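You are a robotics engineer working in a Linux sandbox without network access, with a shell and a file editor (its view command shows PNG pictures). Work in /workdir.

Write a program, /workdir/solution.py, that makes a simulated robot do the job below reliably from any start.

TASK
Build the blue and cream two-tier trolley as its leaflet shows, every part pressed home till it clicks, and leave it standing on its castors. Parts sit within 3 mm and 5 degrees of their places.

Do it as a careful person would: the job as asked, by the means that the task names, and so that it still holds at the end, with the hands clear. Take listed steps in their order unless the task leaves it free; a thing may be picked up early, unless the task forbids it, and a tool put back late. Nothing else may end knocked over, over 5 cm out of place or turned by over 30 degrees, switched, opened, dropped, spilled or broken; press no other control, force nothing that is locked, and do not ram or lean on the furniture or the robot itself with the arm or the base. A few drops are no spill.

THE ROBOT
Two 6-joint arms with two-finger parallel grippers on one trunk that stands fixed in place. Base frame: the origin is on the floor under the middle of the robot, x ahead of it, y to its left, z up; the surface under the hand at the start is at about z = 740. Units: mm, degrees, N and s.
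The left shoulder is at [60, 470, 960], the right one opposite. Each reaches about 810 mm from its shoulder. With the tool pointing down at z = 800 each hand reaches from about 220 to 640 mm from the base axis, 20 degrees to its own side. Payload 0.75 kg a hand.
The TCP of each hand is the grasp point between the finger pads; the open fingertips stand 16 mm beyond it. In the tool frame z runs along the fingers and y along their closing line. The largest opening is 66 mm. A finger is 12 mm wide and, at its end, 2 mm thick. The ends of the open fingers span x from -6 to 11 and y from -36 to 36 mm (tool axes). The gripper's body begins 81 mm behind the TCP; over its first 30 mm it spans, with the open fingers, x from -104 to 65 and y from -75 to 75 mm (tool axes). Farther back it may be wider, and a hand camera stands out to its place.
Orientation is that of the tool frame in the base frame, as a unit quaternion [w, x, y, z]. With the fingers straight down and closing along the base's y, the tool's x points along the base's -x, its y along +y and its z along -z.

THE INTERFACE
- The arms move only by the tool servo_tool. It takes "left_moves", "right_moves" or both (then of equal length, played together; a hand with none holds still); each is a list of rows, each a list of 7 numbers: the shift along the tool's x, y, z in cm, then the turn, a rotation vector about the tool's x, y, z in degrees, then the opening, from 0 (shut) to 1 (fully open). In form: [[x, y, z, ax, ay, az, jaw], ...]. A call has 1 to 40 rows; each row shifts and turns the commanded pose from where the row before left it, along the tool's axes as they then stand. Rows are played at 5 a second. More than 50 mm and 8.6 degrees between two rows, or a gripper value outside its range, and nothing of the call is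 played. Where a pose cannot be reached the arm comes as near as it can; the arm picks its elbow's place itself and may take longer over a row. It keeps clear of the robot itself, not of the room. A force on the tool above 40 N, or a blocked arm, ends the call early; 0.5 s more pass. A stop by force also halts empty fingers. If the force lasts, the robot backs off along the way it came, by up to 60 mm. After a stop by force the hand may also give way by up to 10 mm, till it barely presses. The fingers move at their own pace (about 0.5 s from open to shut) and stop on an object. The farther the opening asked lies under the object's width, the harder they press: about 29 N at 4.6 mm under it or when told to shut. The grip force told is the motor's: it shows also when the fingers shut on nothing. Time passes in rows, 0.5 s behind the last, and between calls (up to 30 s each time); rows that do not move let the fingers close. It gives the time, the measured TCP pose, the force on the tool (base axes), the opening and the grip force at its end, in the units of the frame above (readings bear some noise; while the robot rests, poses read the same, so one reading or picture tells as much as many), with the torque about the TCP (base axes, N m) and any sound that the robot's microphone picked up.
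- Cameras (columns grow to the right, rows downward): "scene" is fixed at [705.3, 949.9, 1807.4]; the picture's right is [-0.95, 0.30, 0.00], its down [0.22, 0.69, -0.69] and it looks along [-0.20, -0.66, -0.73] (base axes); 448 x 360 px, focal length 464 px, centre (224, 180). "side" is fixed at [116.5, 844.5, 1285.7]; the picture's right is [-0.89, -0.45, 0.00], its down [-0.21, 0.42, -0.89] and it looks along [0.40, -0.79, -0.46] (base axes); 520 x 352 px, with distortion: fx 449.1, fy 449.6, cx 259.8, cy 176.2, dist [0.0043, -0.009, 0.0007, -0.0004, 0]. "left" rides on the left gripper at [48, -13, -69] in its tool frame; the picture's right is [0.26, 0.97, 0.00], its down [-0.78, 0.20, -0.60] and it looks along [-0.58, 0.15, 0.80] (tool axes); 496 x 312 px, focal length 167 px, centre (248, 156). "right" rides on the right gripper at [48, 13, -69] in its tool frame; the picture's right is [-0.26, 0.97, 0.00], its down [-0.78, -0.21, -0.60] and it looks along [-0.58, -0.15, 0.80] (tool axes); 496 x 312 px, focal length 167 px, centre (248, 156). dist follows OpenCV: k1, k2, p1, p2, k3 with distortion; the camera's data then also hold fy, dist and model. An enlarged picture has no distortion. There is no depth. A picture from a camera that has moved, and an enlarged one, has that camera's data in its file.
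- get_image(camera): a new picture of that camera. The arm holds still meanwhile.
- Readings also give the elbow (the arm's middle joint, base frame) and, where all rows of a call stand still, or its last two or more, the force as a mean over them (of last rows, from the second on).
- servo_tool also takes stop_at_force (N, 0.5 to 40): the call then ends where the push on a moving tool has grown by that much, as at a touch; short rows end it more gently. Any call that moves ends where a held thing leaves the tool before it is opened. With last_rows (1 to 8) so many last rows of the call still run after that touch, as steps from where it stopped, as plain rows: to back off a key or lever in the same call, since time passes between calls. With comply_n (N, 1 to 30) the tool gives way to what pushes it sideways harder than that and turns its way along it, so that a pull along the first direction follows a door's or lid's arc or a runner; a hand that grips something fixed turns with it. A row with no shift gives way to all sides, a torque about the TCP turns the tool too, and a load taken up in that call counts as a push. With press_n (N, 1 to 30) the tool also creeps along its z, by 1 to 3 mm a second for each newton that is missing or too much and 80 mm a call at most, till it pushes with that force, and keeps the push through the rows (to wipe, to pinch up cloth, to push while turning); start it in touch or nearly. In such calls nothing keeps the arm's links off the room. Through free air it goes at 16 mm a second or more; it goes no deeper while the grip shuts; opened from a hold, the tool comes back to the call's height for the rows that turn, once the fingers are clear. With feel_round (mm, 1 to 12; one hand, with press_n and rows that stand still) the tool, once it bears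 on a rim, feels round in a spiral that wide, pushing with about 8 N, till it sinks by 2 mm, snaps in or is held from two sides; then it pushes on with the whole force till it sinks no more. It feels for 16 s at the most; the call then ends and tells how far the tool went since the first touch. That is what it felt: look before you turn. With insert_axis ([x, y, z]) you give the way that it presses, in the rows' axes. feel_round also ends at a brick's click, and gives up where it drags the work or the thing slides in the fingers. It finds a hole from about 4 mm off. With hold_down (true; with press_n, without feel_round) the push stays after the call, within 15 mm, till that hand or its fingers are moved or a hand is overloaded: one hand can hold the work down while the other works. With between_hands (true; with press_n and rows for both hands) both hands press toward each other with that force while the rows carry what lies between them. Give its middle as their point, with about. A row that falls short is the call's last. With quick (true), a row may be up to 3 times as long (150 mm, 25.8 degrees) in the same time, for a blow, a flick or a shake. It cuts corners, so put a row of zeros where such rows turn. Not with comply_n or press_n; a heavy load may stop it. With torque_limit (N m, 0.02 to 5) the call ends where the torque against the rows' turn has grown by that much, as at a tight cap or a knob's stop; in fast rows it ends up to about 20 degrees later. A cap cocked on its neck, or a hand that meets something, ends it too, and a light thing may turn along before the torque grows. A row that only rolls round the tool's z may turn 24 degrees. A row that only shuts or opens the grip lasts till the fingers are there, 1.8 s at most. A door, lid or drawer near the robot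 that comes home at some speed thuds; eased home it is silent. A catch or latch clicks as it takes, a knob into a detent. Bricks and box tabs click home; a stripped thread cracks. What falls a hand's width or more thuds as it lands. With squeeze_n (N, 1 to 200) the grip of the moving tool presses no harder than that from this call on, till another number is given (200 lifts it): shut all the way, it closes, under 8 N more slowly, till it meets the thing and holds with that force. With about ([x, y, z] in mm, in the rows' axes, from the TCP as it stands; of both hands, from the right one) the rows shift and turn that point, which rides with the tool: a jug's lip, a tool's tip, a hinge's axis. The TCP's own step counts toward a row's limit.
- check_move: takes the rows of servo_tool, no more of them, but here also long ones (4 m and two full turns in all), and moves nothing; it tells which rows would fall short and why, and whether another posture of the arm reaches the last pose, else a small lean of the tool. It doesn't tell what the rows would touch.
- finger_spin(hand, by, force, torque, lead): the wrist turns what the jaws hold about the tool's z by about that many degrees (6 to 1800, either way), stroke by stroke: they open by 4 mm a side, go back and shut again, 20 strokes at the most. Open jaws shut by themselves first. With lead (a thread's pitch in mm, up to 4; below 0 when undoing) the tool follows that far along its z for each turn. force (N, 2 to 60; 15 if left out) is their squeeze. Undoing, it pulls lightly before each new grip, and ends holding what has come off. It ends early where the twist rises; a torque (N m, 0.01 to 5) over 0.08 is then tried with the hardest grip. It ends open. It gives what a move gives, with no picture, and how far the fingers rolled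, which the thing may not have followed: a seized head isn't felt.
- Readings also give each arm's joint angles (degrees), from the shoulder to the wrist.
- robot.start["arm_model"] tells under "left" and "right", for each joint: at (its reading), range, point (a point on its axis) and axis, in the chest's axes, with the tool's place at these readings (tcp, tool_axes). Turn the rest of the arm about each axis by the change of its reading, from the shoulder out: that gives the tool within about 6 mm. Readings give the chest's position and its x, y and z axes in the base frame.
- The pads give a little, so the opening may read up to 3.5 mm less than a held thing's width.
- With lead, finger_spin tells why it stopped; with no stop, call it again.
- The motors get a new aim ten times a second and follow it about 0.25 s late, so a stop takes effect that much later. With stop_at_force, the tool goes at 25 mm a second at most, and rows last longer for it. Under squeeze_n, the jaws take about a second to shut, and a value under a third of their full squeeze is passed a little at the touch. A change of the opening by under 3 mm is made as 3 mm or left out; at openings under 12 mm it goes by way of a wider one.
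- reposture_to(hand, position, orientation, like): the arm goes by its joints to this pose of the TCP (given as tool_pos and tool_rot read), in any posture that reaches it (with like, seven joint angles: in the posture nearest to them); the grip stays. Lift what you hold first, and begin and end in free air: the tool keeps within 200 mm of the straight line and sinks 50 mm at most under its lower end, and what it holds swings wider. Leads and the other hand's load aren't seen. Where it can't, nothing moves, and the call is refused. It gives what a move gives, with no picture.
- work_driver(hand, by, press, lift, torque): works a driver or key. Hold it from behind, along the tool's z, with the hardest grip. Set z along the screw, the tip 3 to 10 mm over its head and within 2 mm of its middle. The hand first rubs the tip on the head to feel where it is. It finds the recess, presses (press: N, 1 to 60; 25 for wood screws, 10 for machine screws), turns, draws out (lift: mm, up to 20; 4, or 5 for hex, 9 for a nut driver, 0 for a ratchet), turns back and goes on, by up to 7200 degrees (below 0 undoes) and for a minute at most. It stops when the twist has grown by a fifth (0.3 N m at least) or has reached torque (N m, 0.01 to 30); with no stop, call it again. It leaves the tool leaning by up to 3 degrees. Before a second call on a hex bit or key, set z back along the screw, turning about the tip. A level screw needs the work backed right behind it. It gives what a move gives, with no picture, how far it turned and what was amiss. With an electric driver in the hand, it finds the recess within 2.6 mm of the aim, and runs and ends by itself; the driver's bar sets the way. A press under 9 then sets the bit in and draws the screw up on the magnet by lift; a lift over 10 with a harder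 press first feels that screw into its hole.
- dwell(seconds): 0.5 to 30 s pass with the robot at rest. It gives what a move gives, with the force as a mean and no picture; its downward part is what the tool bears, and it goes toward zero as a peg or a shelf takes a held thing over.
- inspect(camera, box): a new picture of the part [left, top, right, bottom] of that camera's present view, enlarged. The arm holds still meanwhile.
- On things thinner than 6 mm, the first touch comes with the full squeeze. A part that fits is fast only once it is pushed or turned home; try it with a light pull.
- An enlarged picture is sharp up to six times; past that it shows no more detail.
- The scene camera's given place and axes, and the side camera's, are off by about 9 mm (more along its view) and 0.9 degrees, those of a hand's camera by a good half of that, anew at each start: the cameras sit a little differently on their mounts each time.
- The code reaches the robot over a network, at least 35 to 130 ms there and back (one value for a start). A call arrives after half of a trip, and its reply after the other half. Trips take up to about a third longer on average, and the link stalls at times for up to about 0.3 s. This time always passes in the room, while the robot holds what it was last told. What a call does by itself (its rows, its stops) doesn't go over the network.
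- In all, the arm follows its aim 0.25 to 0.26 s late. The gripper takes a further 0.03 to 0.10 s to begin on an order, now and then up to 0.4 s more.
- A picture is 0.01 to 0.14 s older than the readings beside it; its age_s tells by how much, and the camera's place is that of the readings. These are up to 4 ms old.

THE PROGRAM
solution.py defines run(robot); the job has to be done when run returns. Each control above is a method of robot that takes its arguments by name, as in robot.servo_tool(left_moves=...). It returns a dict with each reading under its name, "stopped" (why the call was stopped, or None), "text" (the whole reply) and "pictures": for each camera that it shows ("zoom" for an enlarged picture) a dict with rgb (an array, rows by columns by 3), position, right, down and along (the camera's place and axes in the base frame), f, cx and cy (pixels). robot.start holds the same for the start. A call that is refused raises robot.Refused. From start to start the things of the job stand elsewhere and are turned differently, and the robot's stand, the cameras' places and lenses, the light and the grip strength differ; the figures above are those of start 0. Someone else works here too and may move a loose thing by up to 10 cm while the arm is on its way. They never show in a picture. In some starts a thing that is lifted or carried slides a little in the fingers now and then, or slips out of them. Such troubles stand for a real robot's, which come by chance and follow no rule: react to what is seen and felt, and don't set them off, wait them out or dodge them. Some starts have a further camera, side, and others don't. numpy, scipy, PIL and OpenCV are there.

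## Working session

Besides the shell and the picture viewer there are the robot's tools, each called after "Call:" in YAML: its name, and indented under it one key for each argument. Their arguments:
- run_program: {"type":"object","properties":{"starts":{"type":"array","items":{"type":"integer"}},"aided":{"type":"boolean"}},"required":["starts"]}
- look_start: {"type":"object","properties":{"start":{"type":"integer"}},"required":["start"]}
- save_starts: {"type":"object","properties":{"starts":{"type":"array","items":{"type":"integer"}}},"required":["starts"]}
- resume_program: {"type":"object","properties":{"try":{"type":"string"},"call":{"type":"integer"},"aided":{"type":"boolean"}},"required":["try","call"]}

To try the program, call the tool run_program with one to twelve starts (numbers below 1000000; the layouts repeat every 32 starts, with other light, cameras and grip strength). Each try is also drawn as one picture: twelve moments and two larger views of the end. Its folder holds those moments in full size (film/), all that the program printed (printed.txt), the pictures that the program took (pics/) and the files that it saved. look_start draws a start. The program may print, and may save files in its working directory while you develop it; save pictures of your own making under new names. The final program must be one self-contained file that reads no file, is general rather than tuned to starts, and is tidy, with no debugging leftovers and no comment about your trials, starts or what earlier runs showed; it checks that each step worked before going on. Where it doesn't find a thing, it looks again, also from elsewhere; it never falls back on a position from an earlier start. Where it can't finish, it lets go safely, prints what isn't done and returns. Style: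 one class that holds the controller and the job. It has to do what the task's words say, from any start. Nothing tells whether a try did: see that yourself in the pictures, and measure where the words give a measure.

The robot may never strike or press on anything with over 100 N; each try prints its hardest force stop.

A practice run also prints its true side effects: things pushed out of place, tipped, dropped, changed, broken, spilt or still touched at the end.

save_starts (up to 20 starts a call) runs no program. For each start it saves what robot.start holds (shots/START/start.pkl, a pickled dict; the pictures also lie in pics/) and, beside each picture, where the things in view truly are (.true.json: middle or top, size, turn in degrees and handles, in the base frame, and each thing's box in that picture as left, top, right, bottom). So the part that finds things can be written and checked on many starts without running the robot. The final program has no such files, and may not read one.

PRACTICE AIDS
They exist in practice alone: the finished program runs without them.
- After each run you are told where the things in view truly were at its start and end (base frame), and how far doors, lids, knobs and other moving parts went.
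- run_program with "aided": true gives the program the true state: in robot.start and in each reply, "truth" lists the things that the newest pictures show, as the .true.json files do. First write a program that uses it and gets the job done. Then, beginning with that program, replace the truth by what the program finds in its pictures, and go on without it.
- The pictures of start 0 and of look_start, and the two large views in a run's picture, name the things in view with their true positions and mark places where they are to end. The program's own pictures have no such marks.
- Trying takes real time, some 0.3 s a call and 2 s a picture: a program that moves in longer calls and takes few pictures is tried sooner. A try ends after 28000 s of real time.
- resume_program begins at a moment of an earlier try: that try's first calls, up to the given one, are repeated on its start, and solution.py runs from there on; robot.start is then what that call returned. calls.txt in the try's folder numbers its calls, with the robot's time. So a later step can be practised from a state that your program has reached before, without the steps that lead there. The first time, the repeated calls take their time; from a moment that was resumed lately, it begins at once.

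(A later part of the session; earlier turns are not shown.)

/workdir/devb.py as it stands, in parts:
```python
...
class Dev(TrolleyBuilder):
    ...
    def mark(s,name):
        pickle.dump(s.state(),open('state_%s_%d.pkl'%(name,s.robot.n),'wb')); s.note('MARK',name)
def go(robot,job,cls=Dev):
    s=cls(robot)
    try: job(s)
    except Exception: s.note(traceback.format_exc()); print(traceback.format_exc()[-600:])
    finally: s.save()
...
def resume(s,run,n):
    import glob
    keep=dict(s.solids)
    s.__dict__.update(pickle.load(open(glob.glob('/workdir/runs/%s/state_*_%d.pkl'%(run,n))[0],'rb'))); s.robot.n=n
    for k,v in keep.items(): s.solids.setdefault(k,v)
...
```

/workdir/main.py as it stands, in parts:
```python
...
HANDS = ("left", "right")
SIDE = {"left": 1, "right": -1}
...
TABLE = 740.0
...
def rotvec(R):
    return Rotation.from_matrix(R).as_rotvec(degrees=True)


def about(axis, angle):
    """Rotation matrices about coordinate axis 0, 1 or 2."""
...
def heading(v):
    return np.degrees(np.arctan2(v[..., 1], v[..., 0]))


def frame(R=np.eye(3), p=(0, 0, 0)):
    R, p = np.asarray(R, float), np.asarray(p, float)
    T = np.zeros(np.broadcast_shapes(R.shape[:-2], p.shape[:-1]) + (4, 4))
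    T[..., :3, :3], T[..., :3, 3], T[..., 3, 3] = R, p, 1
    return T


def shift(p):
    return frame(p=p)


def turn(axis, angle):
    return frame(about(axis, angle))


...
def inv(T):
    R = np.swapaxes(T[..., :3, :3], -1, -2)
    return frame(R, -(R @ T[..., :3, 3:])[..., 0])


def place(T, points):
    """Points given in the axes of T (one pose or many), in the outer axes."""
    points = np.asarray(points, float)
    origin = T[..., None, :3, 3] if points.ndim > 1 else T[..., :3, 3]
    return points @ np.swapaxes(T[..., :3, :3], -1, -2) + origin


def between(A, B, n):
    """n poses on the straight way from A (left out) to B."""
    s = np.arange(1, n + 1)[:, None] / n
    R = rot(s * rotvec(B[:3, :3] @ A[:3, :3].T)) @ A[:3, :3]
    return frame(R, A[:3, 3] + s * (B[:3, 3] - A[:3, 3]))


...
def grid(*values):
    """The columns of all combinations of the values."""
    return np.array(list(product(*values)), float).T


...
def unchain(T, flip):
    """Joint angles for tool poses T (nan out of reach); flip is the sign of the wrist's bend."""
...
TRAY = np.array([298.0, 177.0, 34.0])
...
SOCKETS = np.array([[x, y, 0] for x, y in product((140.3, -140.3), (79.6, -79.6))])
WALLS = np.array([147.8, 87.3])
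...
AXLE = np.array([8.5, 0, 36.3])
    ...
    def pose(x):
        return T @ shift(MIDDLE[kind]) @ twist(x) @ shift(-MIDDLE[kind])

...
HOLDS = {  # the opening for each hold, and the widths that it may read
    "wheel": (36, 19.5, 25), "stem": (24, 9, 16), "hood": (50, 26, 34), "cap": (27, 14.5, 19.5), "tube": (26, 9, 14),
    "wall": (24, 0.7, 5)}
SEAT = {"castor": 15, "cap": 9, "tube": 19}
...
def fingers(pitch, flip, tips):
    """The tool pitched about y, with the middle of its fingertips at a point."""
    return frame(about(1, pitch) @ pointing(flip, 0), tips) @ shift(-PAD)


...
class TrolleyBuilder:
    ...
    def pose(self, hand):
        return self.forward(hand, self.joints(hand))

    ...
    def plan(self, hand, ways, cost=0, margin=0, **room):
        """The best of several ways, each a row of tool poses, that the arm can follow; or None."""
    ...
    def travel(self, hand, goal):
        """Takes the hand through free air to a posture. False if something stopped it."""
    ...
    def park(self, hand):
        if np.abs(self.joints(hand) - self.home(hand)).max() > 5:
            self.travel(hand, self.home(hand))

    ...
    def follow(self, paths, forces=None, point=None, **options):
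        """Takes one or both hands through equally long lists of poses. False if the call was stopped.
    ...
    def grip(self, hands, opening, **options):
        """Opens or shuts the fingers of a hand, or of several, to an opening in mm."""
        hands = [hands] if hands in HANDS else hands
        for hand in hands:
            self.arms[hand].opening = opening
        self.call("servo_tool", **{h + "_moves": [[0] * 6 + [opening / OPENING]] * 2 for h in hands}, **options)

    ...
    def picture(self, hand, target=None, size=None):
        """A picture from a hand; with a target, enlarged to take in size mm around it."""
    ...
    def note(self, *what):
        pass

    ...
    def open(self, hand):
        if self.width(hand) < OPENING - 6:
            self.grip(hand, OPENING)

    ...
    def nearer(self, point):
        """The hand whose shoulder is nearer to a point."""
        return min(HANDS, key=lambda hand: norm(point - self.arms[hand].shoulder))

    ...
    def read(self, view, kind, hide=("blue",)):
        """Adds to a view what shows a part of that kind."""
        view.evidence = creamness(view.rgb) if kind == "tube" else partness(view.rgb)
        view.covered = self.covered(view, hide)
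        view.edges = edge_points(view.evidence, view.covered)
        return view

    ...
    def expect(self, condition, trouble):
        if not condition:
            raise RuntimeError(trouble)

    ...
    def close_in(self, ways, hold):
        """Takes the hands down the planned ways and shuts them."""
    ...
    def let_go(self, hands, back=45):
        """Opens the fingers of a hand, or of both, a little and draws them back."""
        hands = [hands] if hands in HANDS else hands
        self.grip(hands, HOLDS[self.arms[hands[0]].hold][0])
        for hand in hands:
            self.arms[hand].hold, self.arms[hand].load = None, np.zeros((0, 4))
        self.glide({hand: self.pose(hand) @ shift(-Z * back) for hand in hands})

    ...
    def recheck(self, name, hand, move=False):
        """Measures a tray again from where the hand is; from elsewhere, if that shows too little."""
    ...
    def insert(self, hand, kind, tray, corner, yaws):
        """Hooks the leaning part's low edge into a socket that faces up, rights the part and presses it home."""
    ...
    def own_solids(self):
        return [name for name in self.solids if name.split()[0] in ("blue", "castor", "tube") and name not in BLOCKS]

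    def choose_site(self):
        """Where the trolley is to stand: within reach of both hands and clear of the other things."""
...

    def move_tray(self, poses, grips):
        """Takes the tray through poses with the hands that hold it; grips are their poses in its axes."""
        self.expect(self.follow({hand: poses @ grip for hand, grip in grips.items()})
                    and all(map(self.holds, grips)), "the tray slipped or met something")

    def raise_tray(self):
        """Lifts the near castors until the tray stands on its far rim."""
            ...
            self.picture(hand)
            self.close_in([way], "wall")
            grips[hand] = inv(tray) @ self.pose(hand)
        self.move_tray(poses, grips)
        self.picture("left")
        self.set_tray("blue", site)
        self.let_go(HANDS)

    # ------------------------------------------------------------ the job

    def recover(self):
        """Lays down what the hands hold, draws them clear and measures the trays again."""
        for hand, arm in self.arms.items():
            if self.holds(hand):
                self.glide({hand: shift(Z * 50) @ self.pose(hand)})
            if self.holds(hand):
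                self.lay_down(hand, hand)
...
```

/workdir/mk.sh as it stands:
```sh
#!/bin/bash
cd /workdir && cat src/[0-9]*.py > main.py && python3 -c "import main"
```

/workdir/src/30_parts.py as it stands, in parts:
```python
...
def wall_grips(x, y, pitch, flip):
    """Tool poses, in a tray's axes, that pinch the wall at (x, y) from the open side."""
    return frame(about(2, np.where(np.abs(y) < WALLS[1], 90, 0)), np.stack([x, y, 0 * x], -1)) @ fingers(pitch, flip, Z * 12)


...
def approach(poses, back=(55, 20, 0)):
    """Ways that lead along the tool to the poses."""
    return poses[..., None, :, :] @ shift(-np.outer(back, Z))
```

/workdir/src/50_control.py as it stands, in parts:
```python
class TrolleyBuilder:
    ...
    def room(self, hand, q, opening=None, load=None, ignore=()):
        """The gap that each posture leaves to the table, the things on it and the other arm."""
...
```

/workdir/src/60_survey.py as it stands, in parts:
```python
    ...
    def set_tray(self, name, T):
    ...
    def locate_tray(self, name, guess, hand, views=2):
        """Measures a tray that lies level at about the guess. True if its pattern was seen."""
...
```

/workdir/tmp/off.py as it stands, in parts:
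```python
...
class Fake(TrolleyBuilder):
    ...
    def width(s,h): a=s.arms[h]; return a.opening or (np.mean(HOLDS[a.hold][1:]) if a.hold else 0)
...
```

View /workdir/start0/pics/000_scene.png

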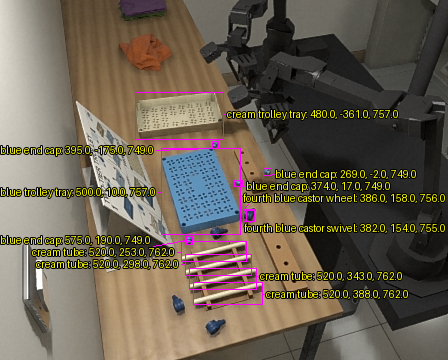

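```bash
cd /workdir && cat > tmp/off2.py <<'EOF'
import sys; sys.path.insert(0,'/workdir/tmp')
from off import *
s=Fake('041_start0',348); s.fitted['castor']={0,1,2,3}; s.set_tray('blue',s.trays['blue']); s.site=s.choose_site(); s.raise_tray()
tray, site = s.trays["blue"], s.site
print(tray)
poses = between(tray, site, 28)
outline = grid((-149, 149), (-102, 102), (-CASTOR_HEIGHT, TRAY[2])).T
poses[:, 2, 3] += TABLE + 22 - place(poses, outline)[..., 2].min(1)
poses = np.r_[between(tray, poses[0], 3), poses[1:], between(poses[-1], shift(-Z) @ site, 5)]
hand='left'
for y in (-45,):
  for pitch in (0,):
    for flip in (0,180):
        o=wall_grips(np.array([WALLS[0]]),np.array([y]),np.array([pitch]),np.array([flip]))[0]
        ways=np.r_[approach(tray@o,(70,0)),poses[2::3]@o]
        for f in (1,-1):
            q=unchain(inv(s.arms[hand].base)@ways,f)-s.arms[hand].offsets
            print(flip,f); print(np.c_[ways[:,:3,3],ways[:,:3,2],q,s.room(hand,q,24,ignore=s.own_solids()+['arm'])].round(1))
EOF
python3 tmp/off2.py
```

```text
site [475.  -10.  775.1] 243.99
raise -5.0 3.68 [-36.57  35.9   61.78   0.7   81.62 -40.78]
raise -10.0 5.72 [ 42.22  36.47  61.27 -10.1   77.17  45.6 ]
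took wheel [np.float64(22.25), np.float64(22.25)]
[[  0.     0.36  -0.93 500.03]
 [  1.    -0.     0.    12.79]
 [  0.    -0.93  -0.36 834.81]
 [  0.     0.     0.     1.  ]]
0 1
[[393.7 160.6 838.4   0.9  -0.    0.4 -63.5  59.2 110.6 116.3 109.2   7.2 -52.3]
 [459.  160.6 863.5   0.9  -0.    0.4 -54.5  56.1 106.  126.2 103.1  12.4 -27.2]
 [460.2 159.8 901.    1.   -0.    0.3 -55.   47.1 110.8 125.   96.9  15.7  16.1]
 [464.8 157.3 905.5   1.   -0.    0.1 -55.7  39.3 113.5 120.   83.   20.3  29.3]
 [470.8 154.9 911.9   1.   -0.   -0.1 -55.   32.  113.6 112.9  68.6  28.4  30. ]
 [477.8 152.5 918.1   0.9  -0.   -0.3 -53.3  26.4 110.8 101.2  55.3  41.6  30. ]
 [485.4 150.  917.7   0.9  -0.   -0.5 -50.7  24.  105.6  83.   45.7  60.8  30. ]
 [493.1 147.6 910.5   0.7  -0.   -0.7 -47.6  24.5  98.5  58.9  42.1  85.1  30. ]
 [500.4 145.1 897.    0.6  -0.   -0.8 -44.2  27.8  89.8  35.4  45.4 108.2  30. ]
 [507.  142.7 877.6   0.4  -0.   -0.9 -40.9  33.5  79.6  17.9  53.8 124.8  30. ]
 [512.5 140.2 853.3   0.2  -0.   -1.  -37.8  41.5  67.4   6.   65.3 135.1  30. ]
 [516.5 137.8 825.1  -0.    0.   -1.  -35.2  52.2  51.7  -2.4  79.4 141.1  30. ]
 [516.5 137.8 811.3  -0.    0.   -1.  -35.2  53.2  52.5  -2.4  77.6 141.1  30. ]]
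0 -1
[[ 393.7  160.6  838.4    0.9   -0.     0.4  -63.5   59.2  110.6  -63.7 -103.2 -172.8  -52.3]
 [ 459.   160.6  863.5    0.9   -0.     0.4  -54.5   56.1  106.   -53.8  -97.1 -167.6  -27.2]
 [ 460.2  159.8  901.     1.    -0.     0.3  -55.    47.1  110.8  -55.   -90.9 -164.3   16.1]
 [ 464.8  157.3  905.5    1.    -0.     0.1  -55.7   39.3  113.5  -60.   -77.  -159.7   29.3]
 [ 470.8  154.9  911.9    1.    -0.    -0.1  -55.    32.   113.6  -67.1  -62.6 -151.6   30. ]
 [ 477.8  152.5  918.1    0.9   -0.    -0.3  -53.3   26.4  110.8  -78.8  -49.3 -138.4   30. ]
 [ 485.4  150.   917.7    0.9   -0.    -0.5  -50.7   24.   105.6  -97.   -39.7 -119.2   30. ]
 [ 493.1  147.6  910.5    0.7   -0.    -0.7  -47.6   24.5   98.5 -121.1  -36.1  -94.9   30. ]
 [ 500.4  145.1  897.     0.6   -0.    -0.8  -44.2   27.8   89.8 -144.6  -39.4  -71.8   30. ]
 [ 507.   142.7  877.6    0.4   -0.    -0.9  -40.9   33.5   79.6 -162.1  -47.9  -55.2   30. ]
 [ 512.5  140.2  853.3    0.2   -0.    -1.   -37.8   41.5   67.4 -174.   -59.4  -44.9   30. ]
 [ 516.5  137.8  825.1   -0.     0.    -1.   -35.2   52.2   51.7 -182.4  -73.4  -38.9   30. ]
 [ 516.5  137.8  811.3   -0.     0.    -1.   -35.2   53.2   52.5 -182.4  -71.6  -38.9   30. ]]
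180 1
[[ 391.2  160.6  845.     0.9   -0.     0.4  -63.9   57.9  111.6  116.   109.1 -172.6  -49.3]
 [ 456.5  160.6  870.1    0.9   -0.     0.4  -54.8   54.9  107.   125.9  103.  -167.4   11.2]
 [ 458.2  159.8  907.7    1.    -0.     0.3  -55.3   45.8  111.5  124.8   96.6 -163.8   17.3]
 [ 464.2  157.3  912.4    1.    -0.     0.1  -55.7   38.1  113.9  119.8   82.6 -159.    30. ]
 [ 471.7  154.9  918.9    1.    -0.    -0.1  -54.9   31.   113.5  112.6   68.1 -150.5   30. ]
 [ 480.1  152.5  924.8    0.9   -0.    -0.3  -53.    25.7  110.4  100.6   54.9 -137.    30. ]
 [ 488.9  150.   923.7    0.9   -0.    -0.5  -50.3   23.6  104.8   81.9   45.5 -117.5   30. ]
 [ 497.8  147.6  915.7    0.7   -0.    -0.7  -47.1   24.5   97.4   57.6   42.3  -93.    30. ]
 [ 506.1  145.1  901.     0.6   -0.    -0.8  -43.7   28.1   88.4   34.5   46.   -70.3   30. ]
 [ 513.5  142.7  880.4    0.4   -0.    -0.9  -40.4   34.2   77.8   17.4   54.7  -54.2   30. ]
 [ 519.4  140.2  854.8    0.2   -0.    -1.   -37.4   42.5   65.1    5.8   66.5  -44.2   30. ]
 [ 523.5  137.8  825.1   -0.     0.    -1.   -34.7   53.9   48.4   -2.4   80.9  -38.5   30. ]
 [ 523.5  137.8  811.3   -0.     0.    -1.   -34.7   54.9   49.3   -2.4   79.1  -38.5   30. ]]
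180 -1
[[ 391.2  160.6  845.     0.9   -0.     0.4  -63.9   57.9  111.6  -64.  -103.2    7.4  -49.3]
 [ 456.5  160.6  870.1    0.9   -0.     0.4  -54.8   54.9  107.   -54.1  -97.1   12.6   11.2]
 [ 458.2  159.8  907.7    1.    -0.     0.3  -55.3   45.8  111.5  -55.2  -90.6   16.2   17.3]
 [ 464.2  157.3  912.4    1.    -0.     0.1  -55.7   38.1  113.9  -60.2  -76.6   21.    30. ]
 [ 471.7  154.9  918.9    1.    -0.    -0.1  -54.9   31.   113.5  -67.4  -62.1   29.5   30. ]
 [ 480.1  152.5  924.8    0.9   -0.    -0.3  -53.    25.7  110.4  -79.4  -48.9   43.    30. ]
 [ 488.9  150.   923.7    0.9   -0.    -0.5  -50.3   23.6  104.8  -98.1  -39.5   62.5   30. ]
 [ 497.8  147.6  915.7    0.7   -0.    -0.7  -47.1   24.5   97.4 -122.4  -36.3   87.    30. ]
 [ 506.1  145.1  901.     0.6   -0.    -0.8  -43.7   28.1   88.4 -145.5  -40.   109.7   30. ]
 [ 513.5  142.7  880.4    0.4   -0.    -0.9  -40.4   34.2   77.8 -162.6  -48.7  125.8   30. ]
 [ 519.4  140.2  854.8    0.2   -0.    -1.   -37.4   42.5   65.1 -174.2  -60.5  135.8   30. ]
 [ 523.5  137.8  825.1   -0.     0.    -1.   -34.7   53.9   48.4 -182.4  -74.9  141.5   30. ]
 [ 523.5  137.8  811.3   -0.     0.    -1.   -34.7   54.9   49.3 -182.4  -73.2  141.5   30. ]]
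```

```bash
cd /workdir && python3 - <<'EOF'
import re
p='src/70_handle.py'; s=open(p).read()
a=s.index('    def move_tray'); b=s.index('    # ------------------------------------------------------------ the job')
new='''    def move_tray(self, paths):
        self.expect(self.follow(paths) and all(map(self.holds, paths)), "the tray slipped or met something")

    def raise_tray(self):
        """Lifts the near castors until the tray stands on its far rim."""
        for hand in HANDS:
            self.park(hand)
        self.recheck("blue", self.nearer(self.trays["blue"][:3, 3]), True)
        tray, hinge = self.trays["blue"], shift([0, TRAY[1] / 2, TRAY[2]])
        edge = place(tray, hinge[:3, 3])
        drawn = frame(about(2, 90) @ about(0, 180), [min(520, edge[0] - 35), edge[1], TABLE])
        bases = np.r_[[tray @ hinge], between(tray @ hinge, drawn, 15), [drawn] * 8]
        poses = bases @ turn(0, 3.0 * np.arange(len(bases))) @ inv(hinge)
        ways, paths = [], {}
        for hand in HANDS:
            axles = place(poses, [SOCKETS[0, 0] * SIDE[hand], -SOCKETS[0, 1] - AXLE[0], SEAT["castor"] - AXLE[2]])
            axles[16:, 2] -= 1.5
            pitch, flip = grid(range(-55, 1, 5), (0, 180))
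            path = (frame(about(2, heading(bases[:, :3, 1])), axles) @ turn(1, pitch)[:, None]
                    @ fingers(0, flip, -10 * Z)[:, None])
            way = self.plan(hand, np.concatenate([approach(path[:, 0], (60, 25)), path[:, [8, 15, -1, 0]]], 1),
                            pitch ** 2 / 150, opening=HOLDS["wheel"][0], ignore=self.own_solids() + ["arm"])
            self.expect(way, "the tray's castors can't be reached")
            self.note("raise", pitch[way.index], way.cost, way.q[-2])
            self.grip(hand, HOLDS["wheel"][0])
            self.expect(self.travel(hand, way.q[0]), "the arm met something")
            ways.append(way)
            paths[hand] = path[way.index, 1:]
        self.close_in(ways, "wheel")
        self.move_tray(paths)
        self.set_tray("blue", poses[-1])

    def set_tray_upright(self):
        """Pinches the standing tray's short walls, one hand after the other, and turns it onto its castors.

        Once the lower castors touch the table, the hands only sink, and the tray pivots between the fingers.
        """
        tray, pivot = self.trays["blue"], np.array([0, -35, 23])
        poses = between(tray, self.site, 28)
        lowest = np.minimum(place(poses, [0, TRAY[1] / 2, TRAY[2]])[:, 2], place(poses, [0, 88, -21.3])[:, 2] - 13.8)
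        poses[:, 2, 3] += TABLE - lowest + np.interp(range(28), [0, 2, 14, 18], [4, 10, 10, -1])
        poses[18:] = frame(poses[18, :3, :3], place(poses[18:], pivot)) @ shift(-pivot)
        paths = {}
        for hand in HANDS:
            if self.arms[hand].hold:
                self.let_go(hand, 60)
            pitch, flip = grid(range(15, 41, 5), (0, 180))
            grips = wall_grips(0 * pitch + WALLS[0] * SIDE[hand], pivot[1] + 11 * np.tan(np.radians(pitch)), pitch, flip)
            ways = np.concatenate([approach(tray @ grips, (60, 0)), poses[3::4] @ grips[:, None]], 1)
            way = self.plan(hand, ways, pitch / 3, opening=HOLDS["wall"][0], ignore=self.own_solids() + ["arm"])
            self.expect(way, "the tray's walls can't be reached")
            self.note("pinch", pitch[way.index], flip[way.index], way.cost, way.q[1], way.q[-1])
            way.poses = way.poses[:2]
            self.expect(self.travel(hand, way.q[0]), "the arm met something")
            self.grip(hand, HOLDS["wall"][0])
            self.picture(hand)
            self.close_in([way], "wall")
            paths[hand] = poses @ inv(tray) @ self.pose(hand)
        self.move_tray(paths)
        self.picture("left")
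        self.set_tray("blue", self.site)
        self.let_go(HANDS)

'''
open(p,'w').write(s[:a]+new+s[b:])
EOF
./mk.sh && python3 tmp/off.py; python3 -c "
from main import *
np.set_printoptions(precision=2,suppress=True)
print(wall_grips(np.array([147.8]),np.array([-30.]),np.array([25]),np.array([0])))"
```

```text
== 041_start0 (0, 0) [499.2   13.69 774.  ]
site [475.  -10.  775.1] 243.99
raise -10.0 4.79 [-36.42  36.38  61.33   3.87  77.66 -41.37]
raise -15.0 7.33 [ 42.05  37.04  60.97 -13.64  73.22  46.52]
took wheel [np.float64(22.25), np.float64(22.25)]
FAIL the tray's walls can't be reached
== 041_start13 (0, 0) [441.21  14.79 774.  ]
site [410.    0.  775.1] 210.18
raise -5.0 4.02 [-37.07  34.38  64.37   2.7   77.4  -43.59]
raise -10.0 5.19 [41.28 35.63 62.39 -5.34 73.18 35.42]
took wheel [np.float64(22.25), np.float64(22.25)]
FAIL the tray's walls can't be reached
== 041_start0 (50, 50) [549.2   63.69 774.  ]
site [525.   10.  775.1] 270.9
raise -5.0 3.29 [-30.74  33.12  66.61   0.3   79.28 -34.99]
raise -25.0 12.03 [ 48.48  40.01  57.9  -23.19  68.25  56.13]
took wheel [np.float64(22.25), np.float64(22.25)]
FAIL the tray's walls can't be reached
== 041_start0 (50, -150) [ 549.2  -136.31  774.  ]
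site [ 525.  -160.   775.1] 306.49
raise -40.0 25.72 [-55.21  48.73  48.01  34.07  66.75 110.33]
raise 0.0 2.86 [24.46 29.12 73.44 -3.37 79.85 26.47]
took wheel [np.float64(22.25), np.float64(22.25)]
FAIL the tray's walls can't be reached
[[[ -0.    -1.    -0.   147.8 ]
  [ -0.91   0.    -0.42 -20.07]
  [  0.42   0.    -0.91  25.02]
  [  0.     0.     0.     1.  ]]]
```

```bash
cd /workdir && sed -i 's/pivot\[1\] + 11 \* np.tan(np.radians(pitch)), pitch, flip)/pivot[1] + 11 * np.tan(np.radians(pitch)), -pitch, flip)/' src/70_handle.py && ./mk.sh && python3 tmp/off.py
```

```text
== 041_start0 (0, 0) [499.2   13.69 774.  ]
site [475.  -10.  775.1] 243.99
raise -10.0 4.79 [-36.42  36.38  61.33   3.87  77.66 -41.37]
raise -15.0 7.33 [ 42.05  37.04  60.97 -13.64  73.22  46.52]
took wheel [np.float64(22.25), np.float64(22.25)]
pinch 30.0 0.0 25.25 [-53.02  40.03 111.49 116.09  68.4   22.57] [-37.02  48.41  64.36   1.52  66.07 137.6 ]
took wall [np.float64(2.85)]
pinch 35.0 0.0 26.22 [  57.07   39.9   105.98 -114.96   62.15  -28.99] [  36.49   48.96   63.32   -3.76   69.58 -141.35]
took wall [np.float64(2.85)]
== 041_start13 (0, 0) [441.21  14.79 774.  ]
site [410.    0.  775.1] 210.18
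raise -5.0 4.02 [-37.07  34.38  64.37   2.7   77.4  -43.59]
raise -10.0 5.19 [41.28 35.63 62.39 -5.34 73.18 35.42]
took wheel [np.float64(22.25), np.float64(22.25)]
pinch 35.0 0.0 26.42 [-55.92  35.84 115.6  113.29  62.02  21.46] [-39.76  39.88  80.73   0.1   58.98 134.02]
took wall [np.float64(2.85)]
pinch 30.0 180.0 25.34 [  59.33   39.87  109.03 -111.49   65.64  144.71] [41.18 38.71 82.81 -3.06 52.93 36.27]
took wall [np.float64(2.85)]
== 041_start0 (50, 50) [549.2   63.69 774.  ]
site [525.   10.  775.1] 270.9
raise -5.0 3.29 [-30.74  33.12  66.61   0.3   79.28 -34.99]
raise -25.0 12.03 [ 48.48  40.01  57.9  -23.19  68.25  56.13]
took wheel [np.float64(22.25), np.float64(22.25)]
pinch 30.0 0.0 26.1 [-48.12  36.73 120.69 123.24  69.73  15.88] [-32.35  55.61  50.2    0.92  72.73 142.91]
took wall [np.float64(2.85)]
pinch 30.0 0.0 39.09 [  61.11   46.95   94.55 -112.27   66.99  -33.07] [  36.26   59.1    43.43   -6.74   75.25 -140.85]
took wall [np.float64(2.85)]
== 041_start0 (50, -150) [ 549.2  -136.31  774.  ]
site [ 525.  -160.   775.1] 306.49
raise -40.0 25.72 [-55.21  48.73  48.01  34.07  66.75 110.33]
raise 0.0 2.86 [24.46 29.12 73.44 -3.37 79.85 26.47]
took wheel [np.float64(22.25), np.float64(22.25)]
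FAIL the tray's walls can't be reached
```

```bash
cd /workdir && python3 - <<'EOF'
p='src/70_handle.py'; s=open(p).read()
s=s.replace('''        poses[18:] = frame(poses[18, :3, :3], place(poses[18:], pivot)) @ shift(-pivot)
''','')
s=s.replace('''            pitch, flip = grid(range(15, 41, 5), (0, 180))
''','''            pitch, flip, lag = grid(range(15, 41, 5), (0, 180), (30, 45, 60))
            held = poses @ shift(pivot) @ turn(0, np.outer(lag, np.interp(range(28), [18, 27], [0, -1]))) @ shift(-pivot)
''')
s=s.replace("poses[3::4] @ grips[:, None]], 1)","held[:, 3::4] @ grips[:, None]], 1)")
s=s.replace("self.plan(hand, ways, pitch / 3, opening","self.plan(hand, ways, (pitch + lag) / 3, opening")
s=s.replace("paths[hand] = poses @ inv(tray) @ self.pose(hand)","paths[hand] = held[way.index] @ inv(tray) @ self.pose(hand)")
s=s.replace('self.note("pinch", pitch[way.index], flip[way.index],','self.note("pinch", pitch[way.index], flip[way.index], lag[way.index],')
open(p,'w').write(s)
EOF
./mk.sh && python3 tmp/off.py | grep -v took
cat > solution.py <<'EOF'
import sys; sys.path.insert(0,'/workdir')
from devb import *
class D(Dev):
    def move_tray(s,paths):
        n=len(paths['left'])
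        for a in range(0,n,4):
            super().move_tray({h:p[a:a+4] for h,p in paths.items()})
            for h,p in paths.items(): s.note(' mv',a,h,s.pose(h)[:3,3]-p[a:a+4][-1][:3,3],rotvec(s.pose(h)[:3,:3]@p[a:a+4][-1][:3,:3].T),s.reading[h+'_ft_force'],s.width(h))
def job(s):
    resume(s,'041_start0',348); s.fitted=dict(castor={0,1,2,3},tube=set(),cap=set()); s.set_tray('blue',s.trays['blue']); s.site=s.choose_site()
    s.raise_tray(); s.mark('raised'); s.set_tray_upright(); s.mark('upright')
    s.park('right'); s.locate_tray('blue',s.site,'left')
def run(robot): go(robot,job,D)
EOF
```

```text
== 041_start0 (0, 0) [499.2   13.69 774.  ]
site [475.  -10.  775.1] 243.99
raise -10.0 4.79 [-36.42  36.38  61.33   3.87  77.66 -41.37]
raise -15.0 7.33 [ 42.05  37.04  60.97 -13.64  73.22  46.52]
pinch 30.0 0.0 30.0 35.25 [-53.02  40.03 111.49 116.09  68.4   22.57] [-35.76  52.    57.05  -2.4   74.22 140.52]
pinch 35.0 0.0 30.0 36.22 [  57.07   39.9   105.98 -114.96   62.15  -28.99] [  35.31   52.87   55.73   -0.45   77.98 -143.53]
== 041_start13 (0, 0) [441.21  14.79 774.  ]
site [410.    0.  775.1] 210.18
raise -5.0 4.02 [-37.07  34.38  64.37   2.7   77.4  -43.59]
raise -10.0 5.19 [41.28 35.63 62.39 -5.34 73.18 35.42]
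pinch 35.0 0.0 30.0 36.42 [-55.92  35.84 115.6  113.29  62.02  21.46] [-38.32  42.67  75.43  -3.84  65.94 137.24]
pinch 30.0 180.0 30.0 35.34 [  59.33   39.87  109.03 -111.49   65.64  144.71] [39.68 41.3  77.72  1.51 59.67 32.22]
== 041_start0 (50, 50) [549.2   63.69 774.  ]
site [525.   10.  775.1] 270.9
raise -5.0 3.29 [-30.74  33.12  66.61   0.3   79.28 -34.99]
raise -25.0 12.03 [ 48.48  40.01  57.9  -23.19  68.25  56.13]
pinch 30.0 0.0 45.0 40.92 [-48.12  36.73 120.69 123.24  69.73  15.88] [-34.22  49.49  63.56   8.05  58.3  136.99]
pinch 30.0 0.0 45.0 43.86 [  61.11   46.95   94.55 -112.27   66.99  -33.07] [  38.18   52.28   58.24  -13.92   60.24 -135.07]
== 041_start0 (50, -150) [ 549.2  -136.31  774.  ]
site [ 525.  -160.   775.1] 306.49
raise -40.0 25.72 [-55.21  48.73  48.01  34.07  66.75 110.33]
raise 0.0 2.86 [24.46 29.12 73.44 -3.37 79.85 26.47]
FAIL the tray's walls can't be reached
```

Call:
resume_program:
  try: "041_start0"
  call: 348

```text
start 0: the program ran to its end; ended at 583 s after 67 calls; force stops 0; side effects: none; picture: runs/042_start0/film.png
truly, at the start (base frame, mm): blue trolley tray middle [500.0, 10.0, 757.0], turned -90.0 degrees; blue castor middle [653.0, 357.0, 749.0], turned -80.0 degrees; blue castor middle [557.0, 454.0, 749.0], turned -161.0 degrees; blue castor middle [470.0, 187.0, 749.0], turned -168.0 degrees; blue castor middle [366.0, 138.0, 749.0], turned -135.0 degrees; cream tube middle [520.0, 388.0, 762.0], turned -90.0 degrees; cream tube middle [520.0, 343.0, 762.0], turned -90.0 degrees; cream tube middle [520.0, 298.0, 762.0], turned -90.0 degrees; cream tube middle [520.0, 253.0, 762.0], turned -90.0 degrees; cream trolley tray middle [480.0, -361.0, 757.0], turned -6.0 degrees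; blue end cap middle [575.0, 190.0, 749.0], turned 80.0 degrees; blue end cap middle [374.0, 17.0, 749.0], turned -43.0 degrees; blue end cap middle [395.0, -175.0, 749.0], turned 48.0 degrees; blue end cap middle [269.0, -2.0, 749.0], turned 119.0 degrees; fourth blue castor swivel middle [382.0, 154.0, 755.0], turned to 0.3 degrees (shut 0.0, open 360.0); fourth blue castor wheel middle [386.0, 158.0, 756.0], turned to -2.8 degrees (shut 0.0, open 360.0)
truly, at the end (base frame, mm): blue trolley tray middle [471.0, -13.0, 792.0], turned -90.0 degrees; blue castor middle [552.0, -152.0, 781.0], turned 137.0 degrees; blue castor middle [393.0, -153.0, 781.0], turned -162.0 degrees; blue castor middle [549.0, 128.0, 781.0], turned 158.0 degrees; blue castor middle [390.0, 127.0, 781.0], turned -116.0 degrees; cream tube middle [520.0, 388.0, 762.0], turned -90.0 degrees; cream tube middle [520.0, 343.0, 762.0], turned -90.0 degrees; cream tube middle [520.0, 298.0, 762.0], turned -90.0 degrees; cream tube middle [520.0, 253.0, 762.0], turned -90.0 degrees; cream trolley tray middle [480.0, -361.0, 757.0], turned -6.0 degrees; blue end cap middle [575.0, 190.0, 749.0], turned 80.0 degrees; blue end cap middle [374.0, 17.0, 749.0], turned -43.0 degrees; blue end cap middle [398.0, -177.0, 749.0], turned -42.0 degrees; blue end cap middle [269.0, -2.0, 749.0], turned 119.0 degrees; cap strip middle [320.0, -30.0, 747.0], turned -90.0 degrees; second blue castor swivel middle [398.0, -150.0, 760.0], turned to -8.2 degrees (shut 0.0, open 360.0)
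truly, parts that move: fourth blue castor swivel turns from 0 (shut) to 360 (open) degrees: 0.3 at the start, -65 to 0.3 on the way, -65 at the end; fourth blue castor wheel turns from 0 (shut) to 360 (open) degrees: -2.8 at the start, -2.8 to 353.1 on the way, 353.1 at the end; third blue castor swivel turns from 0 (shut) to 360 (open) degrees: 0.3 at the start, -28.8 to 0.3 on the way, -27.1 at the end; third blue castor wheel turns from 0 (shut) to 360 (open) degrees: -1.9 at the start, -85.1 to -1.9 on the way, -62.2 at the end; second blue castor swivel turns from 0 (shut) to 360 (open) degrees: 0.3 at the start, -8.2 to 5.6 on the way, -8.2 at the end; second blue castor wheel turns from 0 (shut) to 360 (open) degrees: -1.9 at the start, -1.9 to -1.6 on the way, -1.8 at the end; first blue castor wheel turns from 0 (shut) to 360 (open) degrees: -3.5 at the start, -90.4 to 5 on the way, -63.1 at the end; first blue castor swivel turns from 0 (shut) to 360 (open) degrees: 0 at the start, -49.3 to 0 on the way, -49.2 at the end
```

View /workdir/runs/042_start0/film.png

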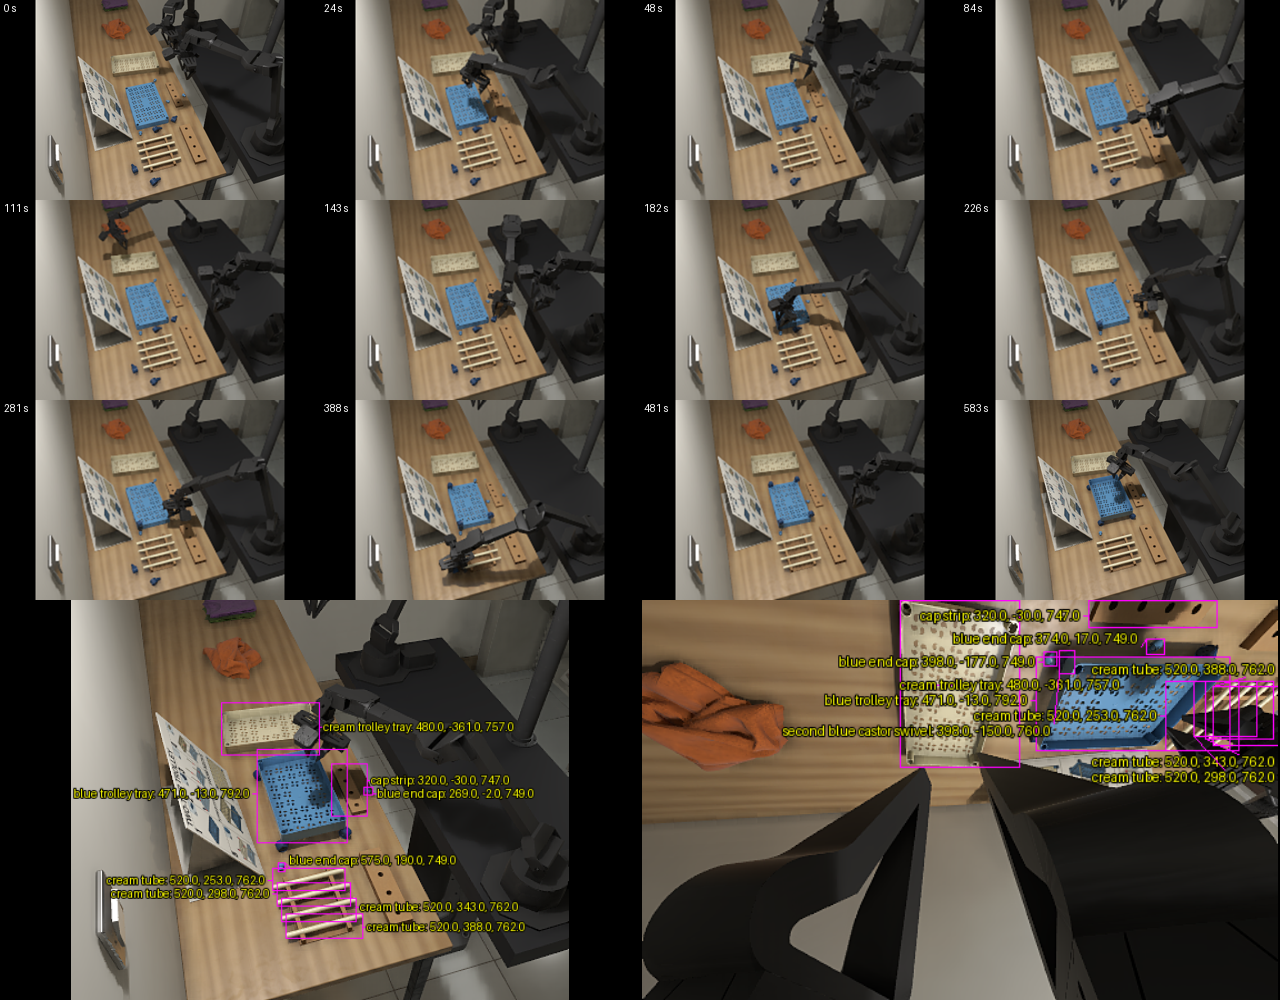

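```bash
cd /workdir && cut -c1-150 runs/042_start0/notes.txt
```

```text
[348 t478 v0] site [475.  -10.  775.1] 243.99
[349 t481 v0] recheck blue False False
[352 t484 v1] tray blue 143 [493.7    5.51 773.95] [ 0. -0. -1.] 88.98
[353 t486 v1] raise -10.0 5.15 [-37.19  37.73  58.95   3.94  78.77 -42.03]
[355 t489 v1] raise -10.0 6.55 [40.1  38.9  56.97 -9.76 78.8  43.21]
[367 t508 v1] took wheel [22.5, 22.8]
[368 t511 v1]  mv 0 left [-2.11 -1.49 -0.31] [-0.05  0.   -0.14] [0.9, 0.0, -4.4] 22.5
[368 t511 v1]  mv 0 right [-0.46 -1.08  0.11] [-0.01 -0.34  0.13] [0.0, 1.3, -4.8] 22.7
[369 t513 v1]  mv 4 left [ 0.7   0.83 -0.44] [ 0.09  0.1  -0.03] [0.6, -0.7, -3.6] 22.5
[369 t513 v1]  mv 4 right [-2.28  1.61  0.39] [-0.17  0.06  0.26] [-0.5, -0.2, -5.0] 22.7
[370 t514 v1]  mv 8 left [-0.92 -0.16  1.66] [ 0.25  0.12 -0.15] [-1.3, -0.5, -3.7] 22.5
[370 t514 v1]  mv 8 right [ 1.16  0.18 -1.28] [0.2  0.15 0.21] [-1.4, -0.4, -4.3] 22.6
[371 t517 v1]  mv 12 left [ 0.02 -0.18 -0.73] [ 0.02 -0.17  0.  ] [-6.1, 5.4, -1.0] 22.5
[371 t517 v1]  mv 12 right [-1.15  0.34  0.42] [-0.2  -0.17  0.26] [-7.8, -6.5, -2.1] 22.6
[372 t518 v1]  mv 16 left [ 0.03 -0.19  0.23] [ 0.06 -0.27 -0.1 ] [-6.6, 5.2, -1.7] 22.5
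[372 t518 v1]  mv 16 right [-1.86 -0.11  1.04] [0.19 0.15 0.12] [-8.4, -7.0, -1.7] 22.6
[373 t520 v1]  mv 20 left [1.14 0.85 1.64] [-0.26 -0.04 -0.08] [-7.7, 6.9, -2.3] 22.5
[373 t520 v1]  mv 20 right [0.45 0.84 2.17] [ 0.17 -0.33  0.18] [-10.5, -7.5, -1.0] 22.5
[373 t520 v1] MARK raised
[375 t524 v1] pinch 30.0 0.0 30.0 35.21 [-53.79  40.7  109.74 114.9   68.21  23.82] [-35.76  52.    57.05  -2.4   74.22 140.52]
[386 t539 v2] took wall [1.6]
[388 t542 v2] pinch 30.0 0.0 30.0 36.48 [  56.83   41.69  107.67 -119.67   67.78  -24.04] [  36.34   49.32   62.45   -3.34   70.64 -141.66]
[397 t555 v3] took wall [1.6]
[398 t557 v3]  mv 0 left [-0.94  0.18 -1.95] [-0.08  0.13 -0.31] [-0.9, 0.7, -5.1] 1.6
[398 t557 v3]  mv 0 right [-1.2   0.18 -1.05] [ 0.15 -0.04 -0.12] [-0.2, -0.6, -5.7] 1.6
[399 t559 v3]  mv 4 left [-0.31 -0.02 -0.93] [-0.13  0.09  0.04] [0.4, -0.8, -4.9] 1.6
[399 t559 v3]  mv 4 right [ 1.2   0.02 -0.3 ] [ 0.2  -0.02  0.25] [-1.3, -0.2, -4.8] 1.6
[400 t561 v3]  mv 8 left [0.55 0.21 2.49] [-0.05  0.14 -0.01] [-6.0, 5.9, -0.8] 1.6
[400 t561 v3]  mv 8 right [1.5  0.03 1.33] [0.27 0.27 0.09] [-6.1, -6.8, 0.1] 1.6
[401 t563 v3]  mv 12 left [ 0.48 -0.57  1.31] [-0.18 -0.38 -0.02] [-7.2, 6.2, -0.3] 1.6
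[401 t563 v3]  mv 12 right [-0.41 -1.03 -0.19] [-0.05 -0.28 -0.16] [-6.2, -6.8, -0.4] 1.6
[402 t565 v3]  mv 16 left [3.55 0.64 7.67] [-0.35 -0.69  0.13] [-6.4, 6.2, 6.1] 1.8
[402 t565 v3]  mv 16 right [0.08 0.13 1.1 ] [ 0.16  0.28 -0.36] [-7.7, -7.9, -0.1] 1.7
[403 t567 v3]  mv 20 left [-0.64  2.2  -1.13] [0.24 0.41 0.04] [-7.1, 6.2, 4.4] 1.6
[403 t567 v3]  mv 20 right [-0.82  1.6  -1.68] [-0.07  0.12  0.33] [-6.8, -5.0, -0.5] 1.7
[404 t569 v3]  mv 24 left [ 3.59 -1.43  6.91] [-0.57 -0.98  0.13] [-4.1, 4.9, 12.0] 1.6
[404 t569 v3]  mv 24 right [ 4.84 -2.34  8.09] [ 0.32 -1.02 -0.14] [-8.9, -8.0, 7.7] 1.6
[408 t574 v4] MARK upright
[412 t578 v5] tray blue 114 [481.14 -11.66 777.48] [0. 0. 1.] 90.34
[415 t583 v6] tray blue 107 [481.44 -11.78 777.41] [-0. -0.  1.] 90.4
[415 t583 v6] real 47 s cpu 1 s
```

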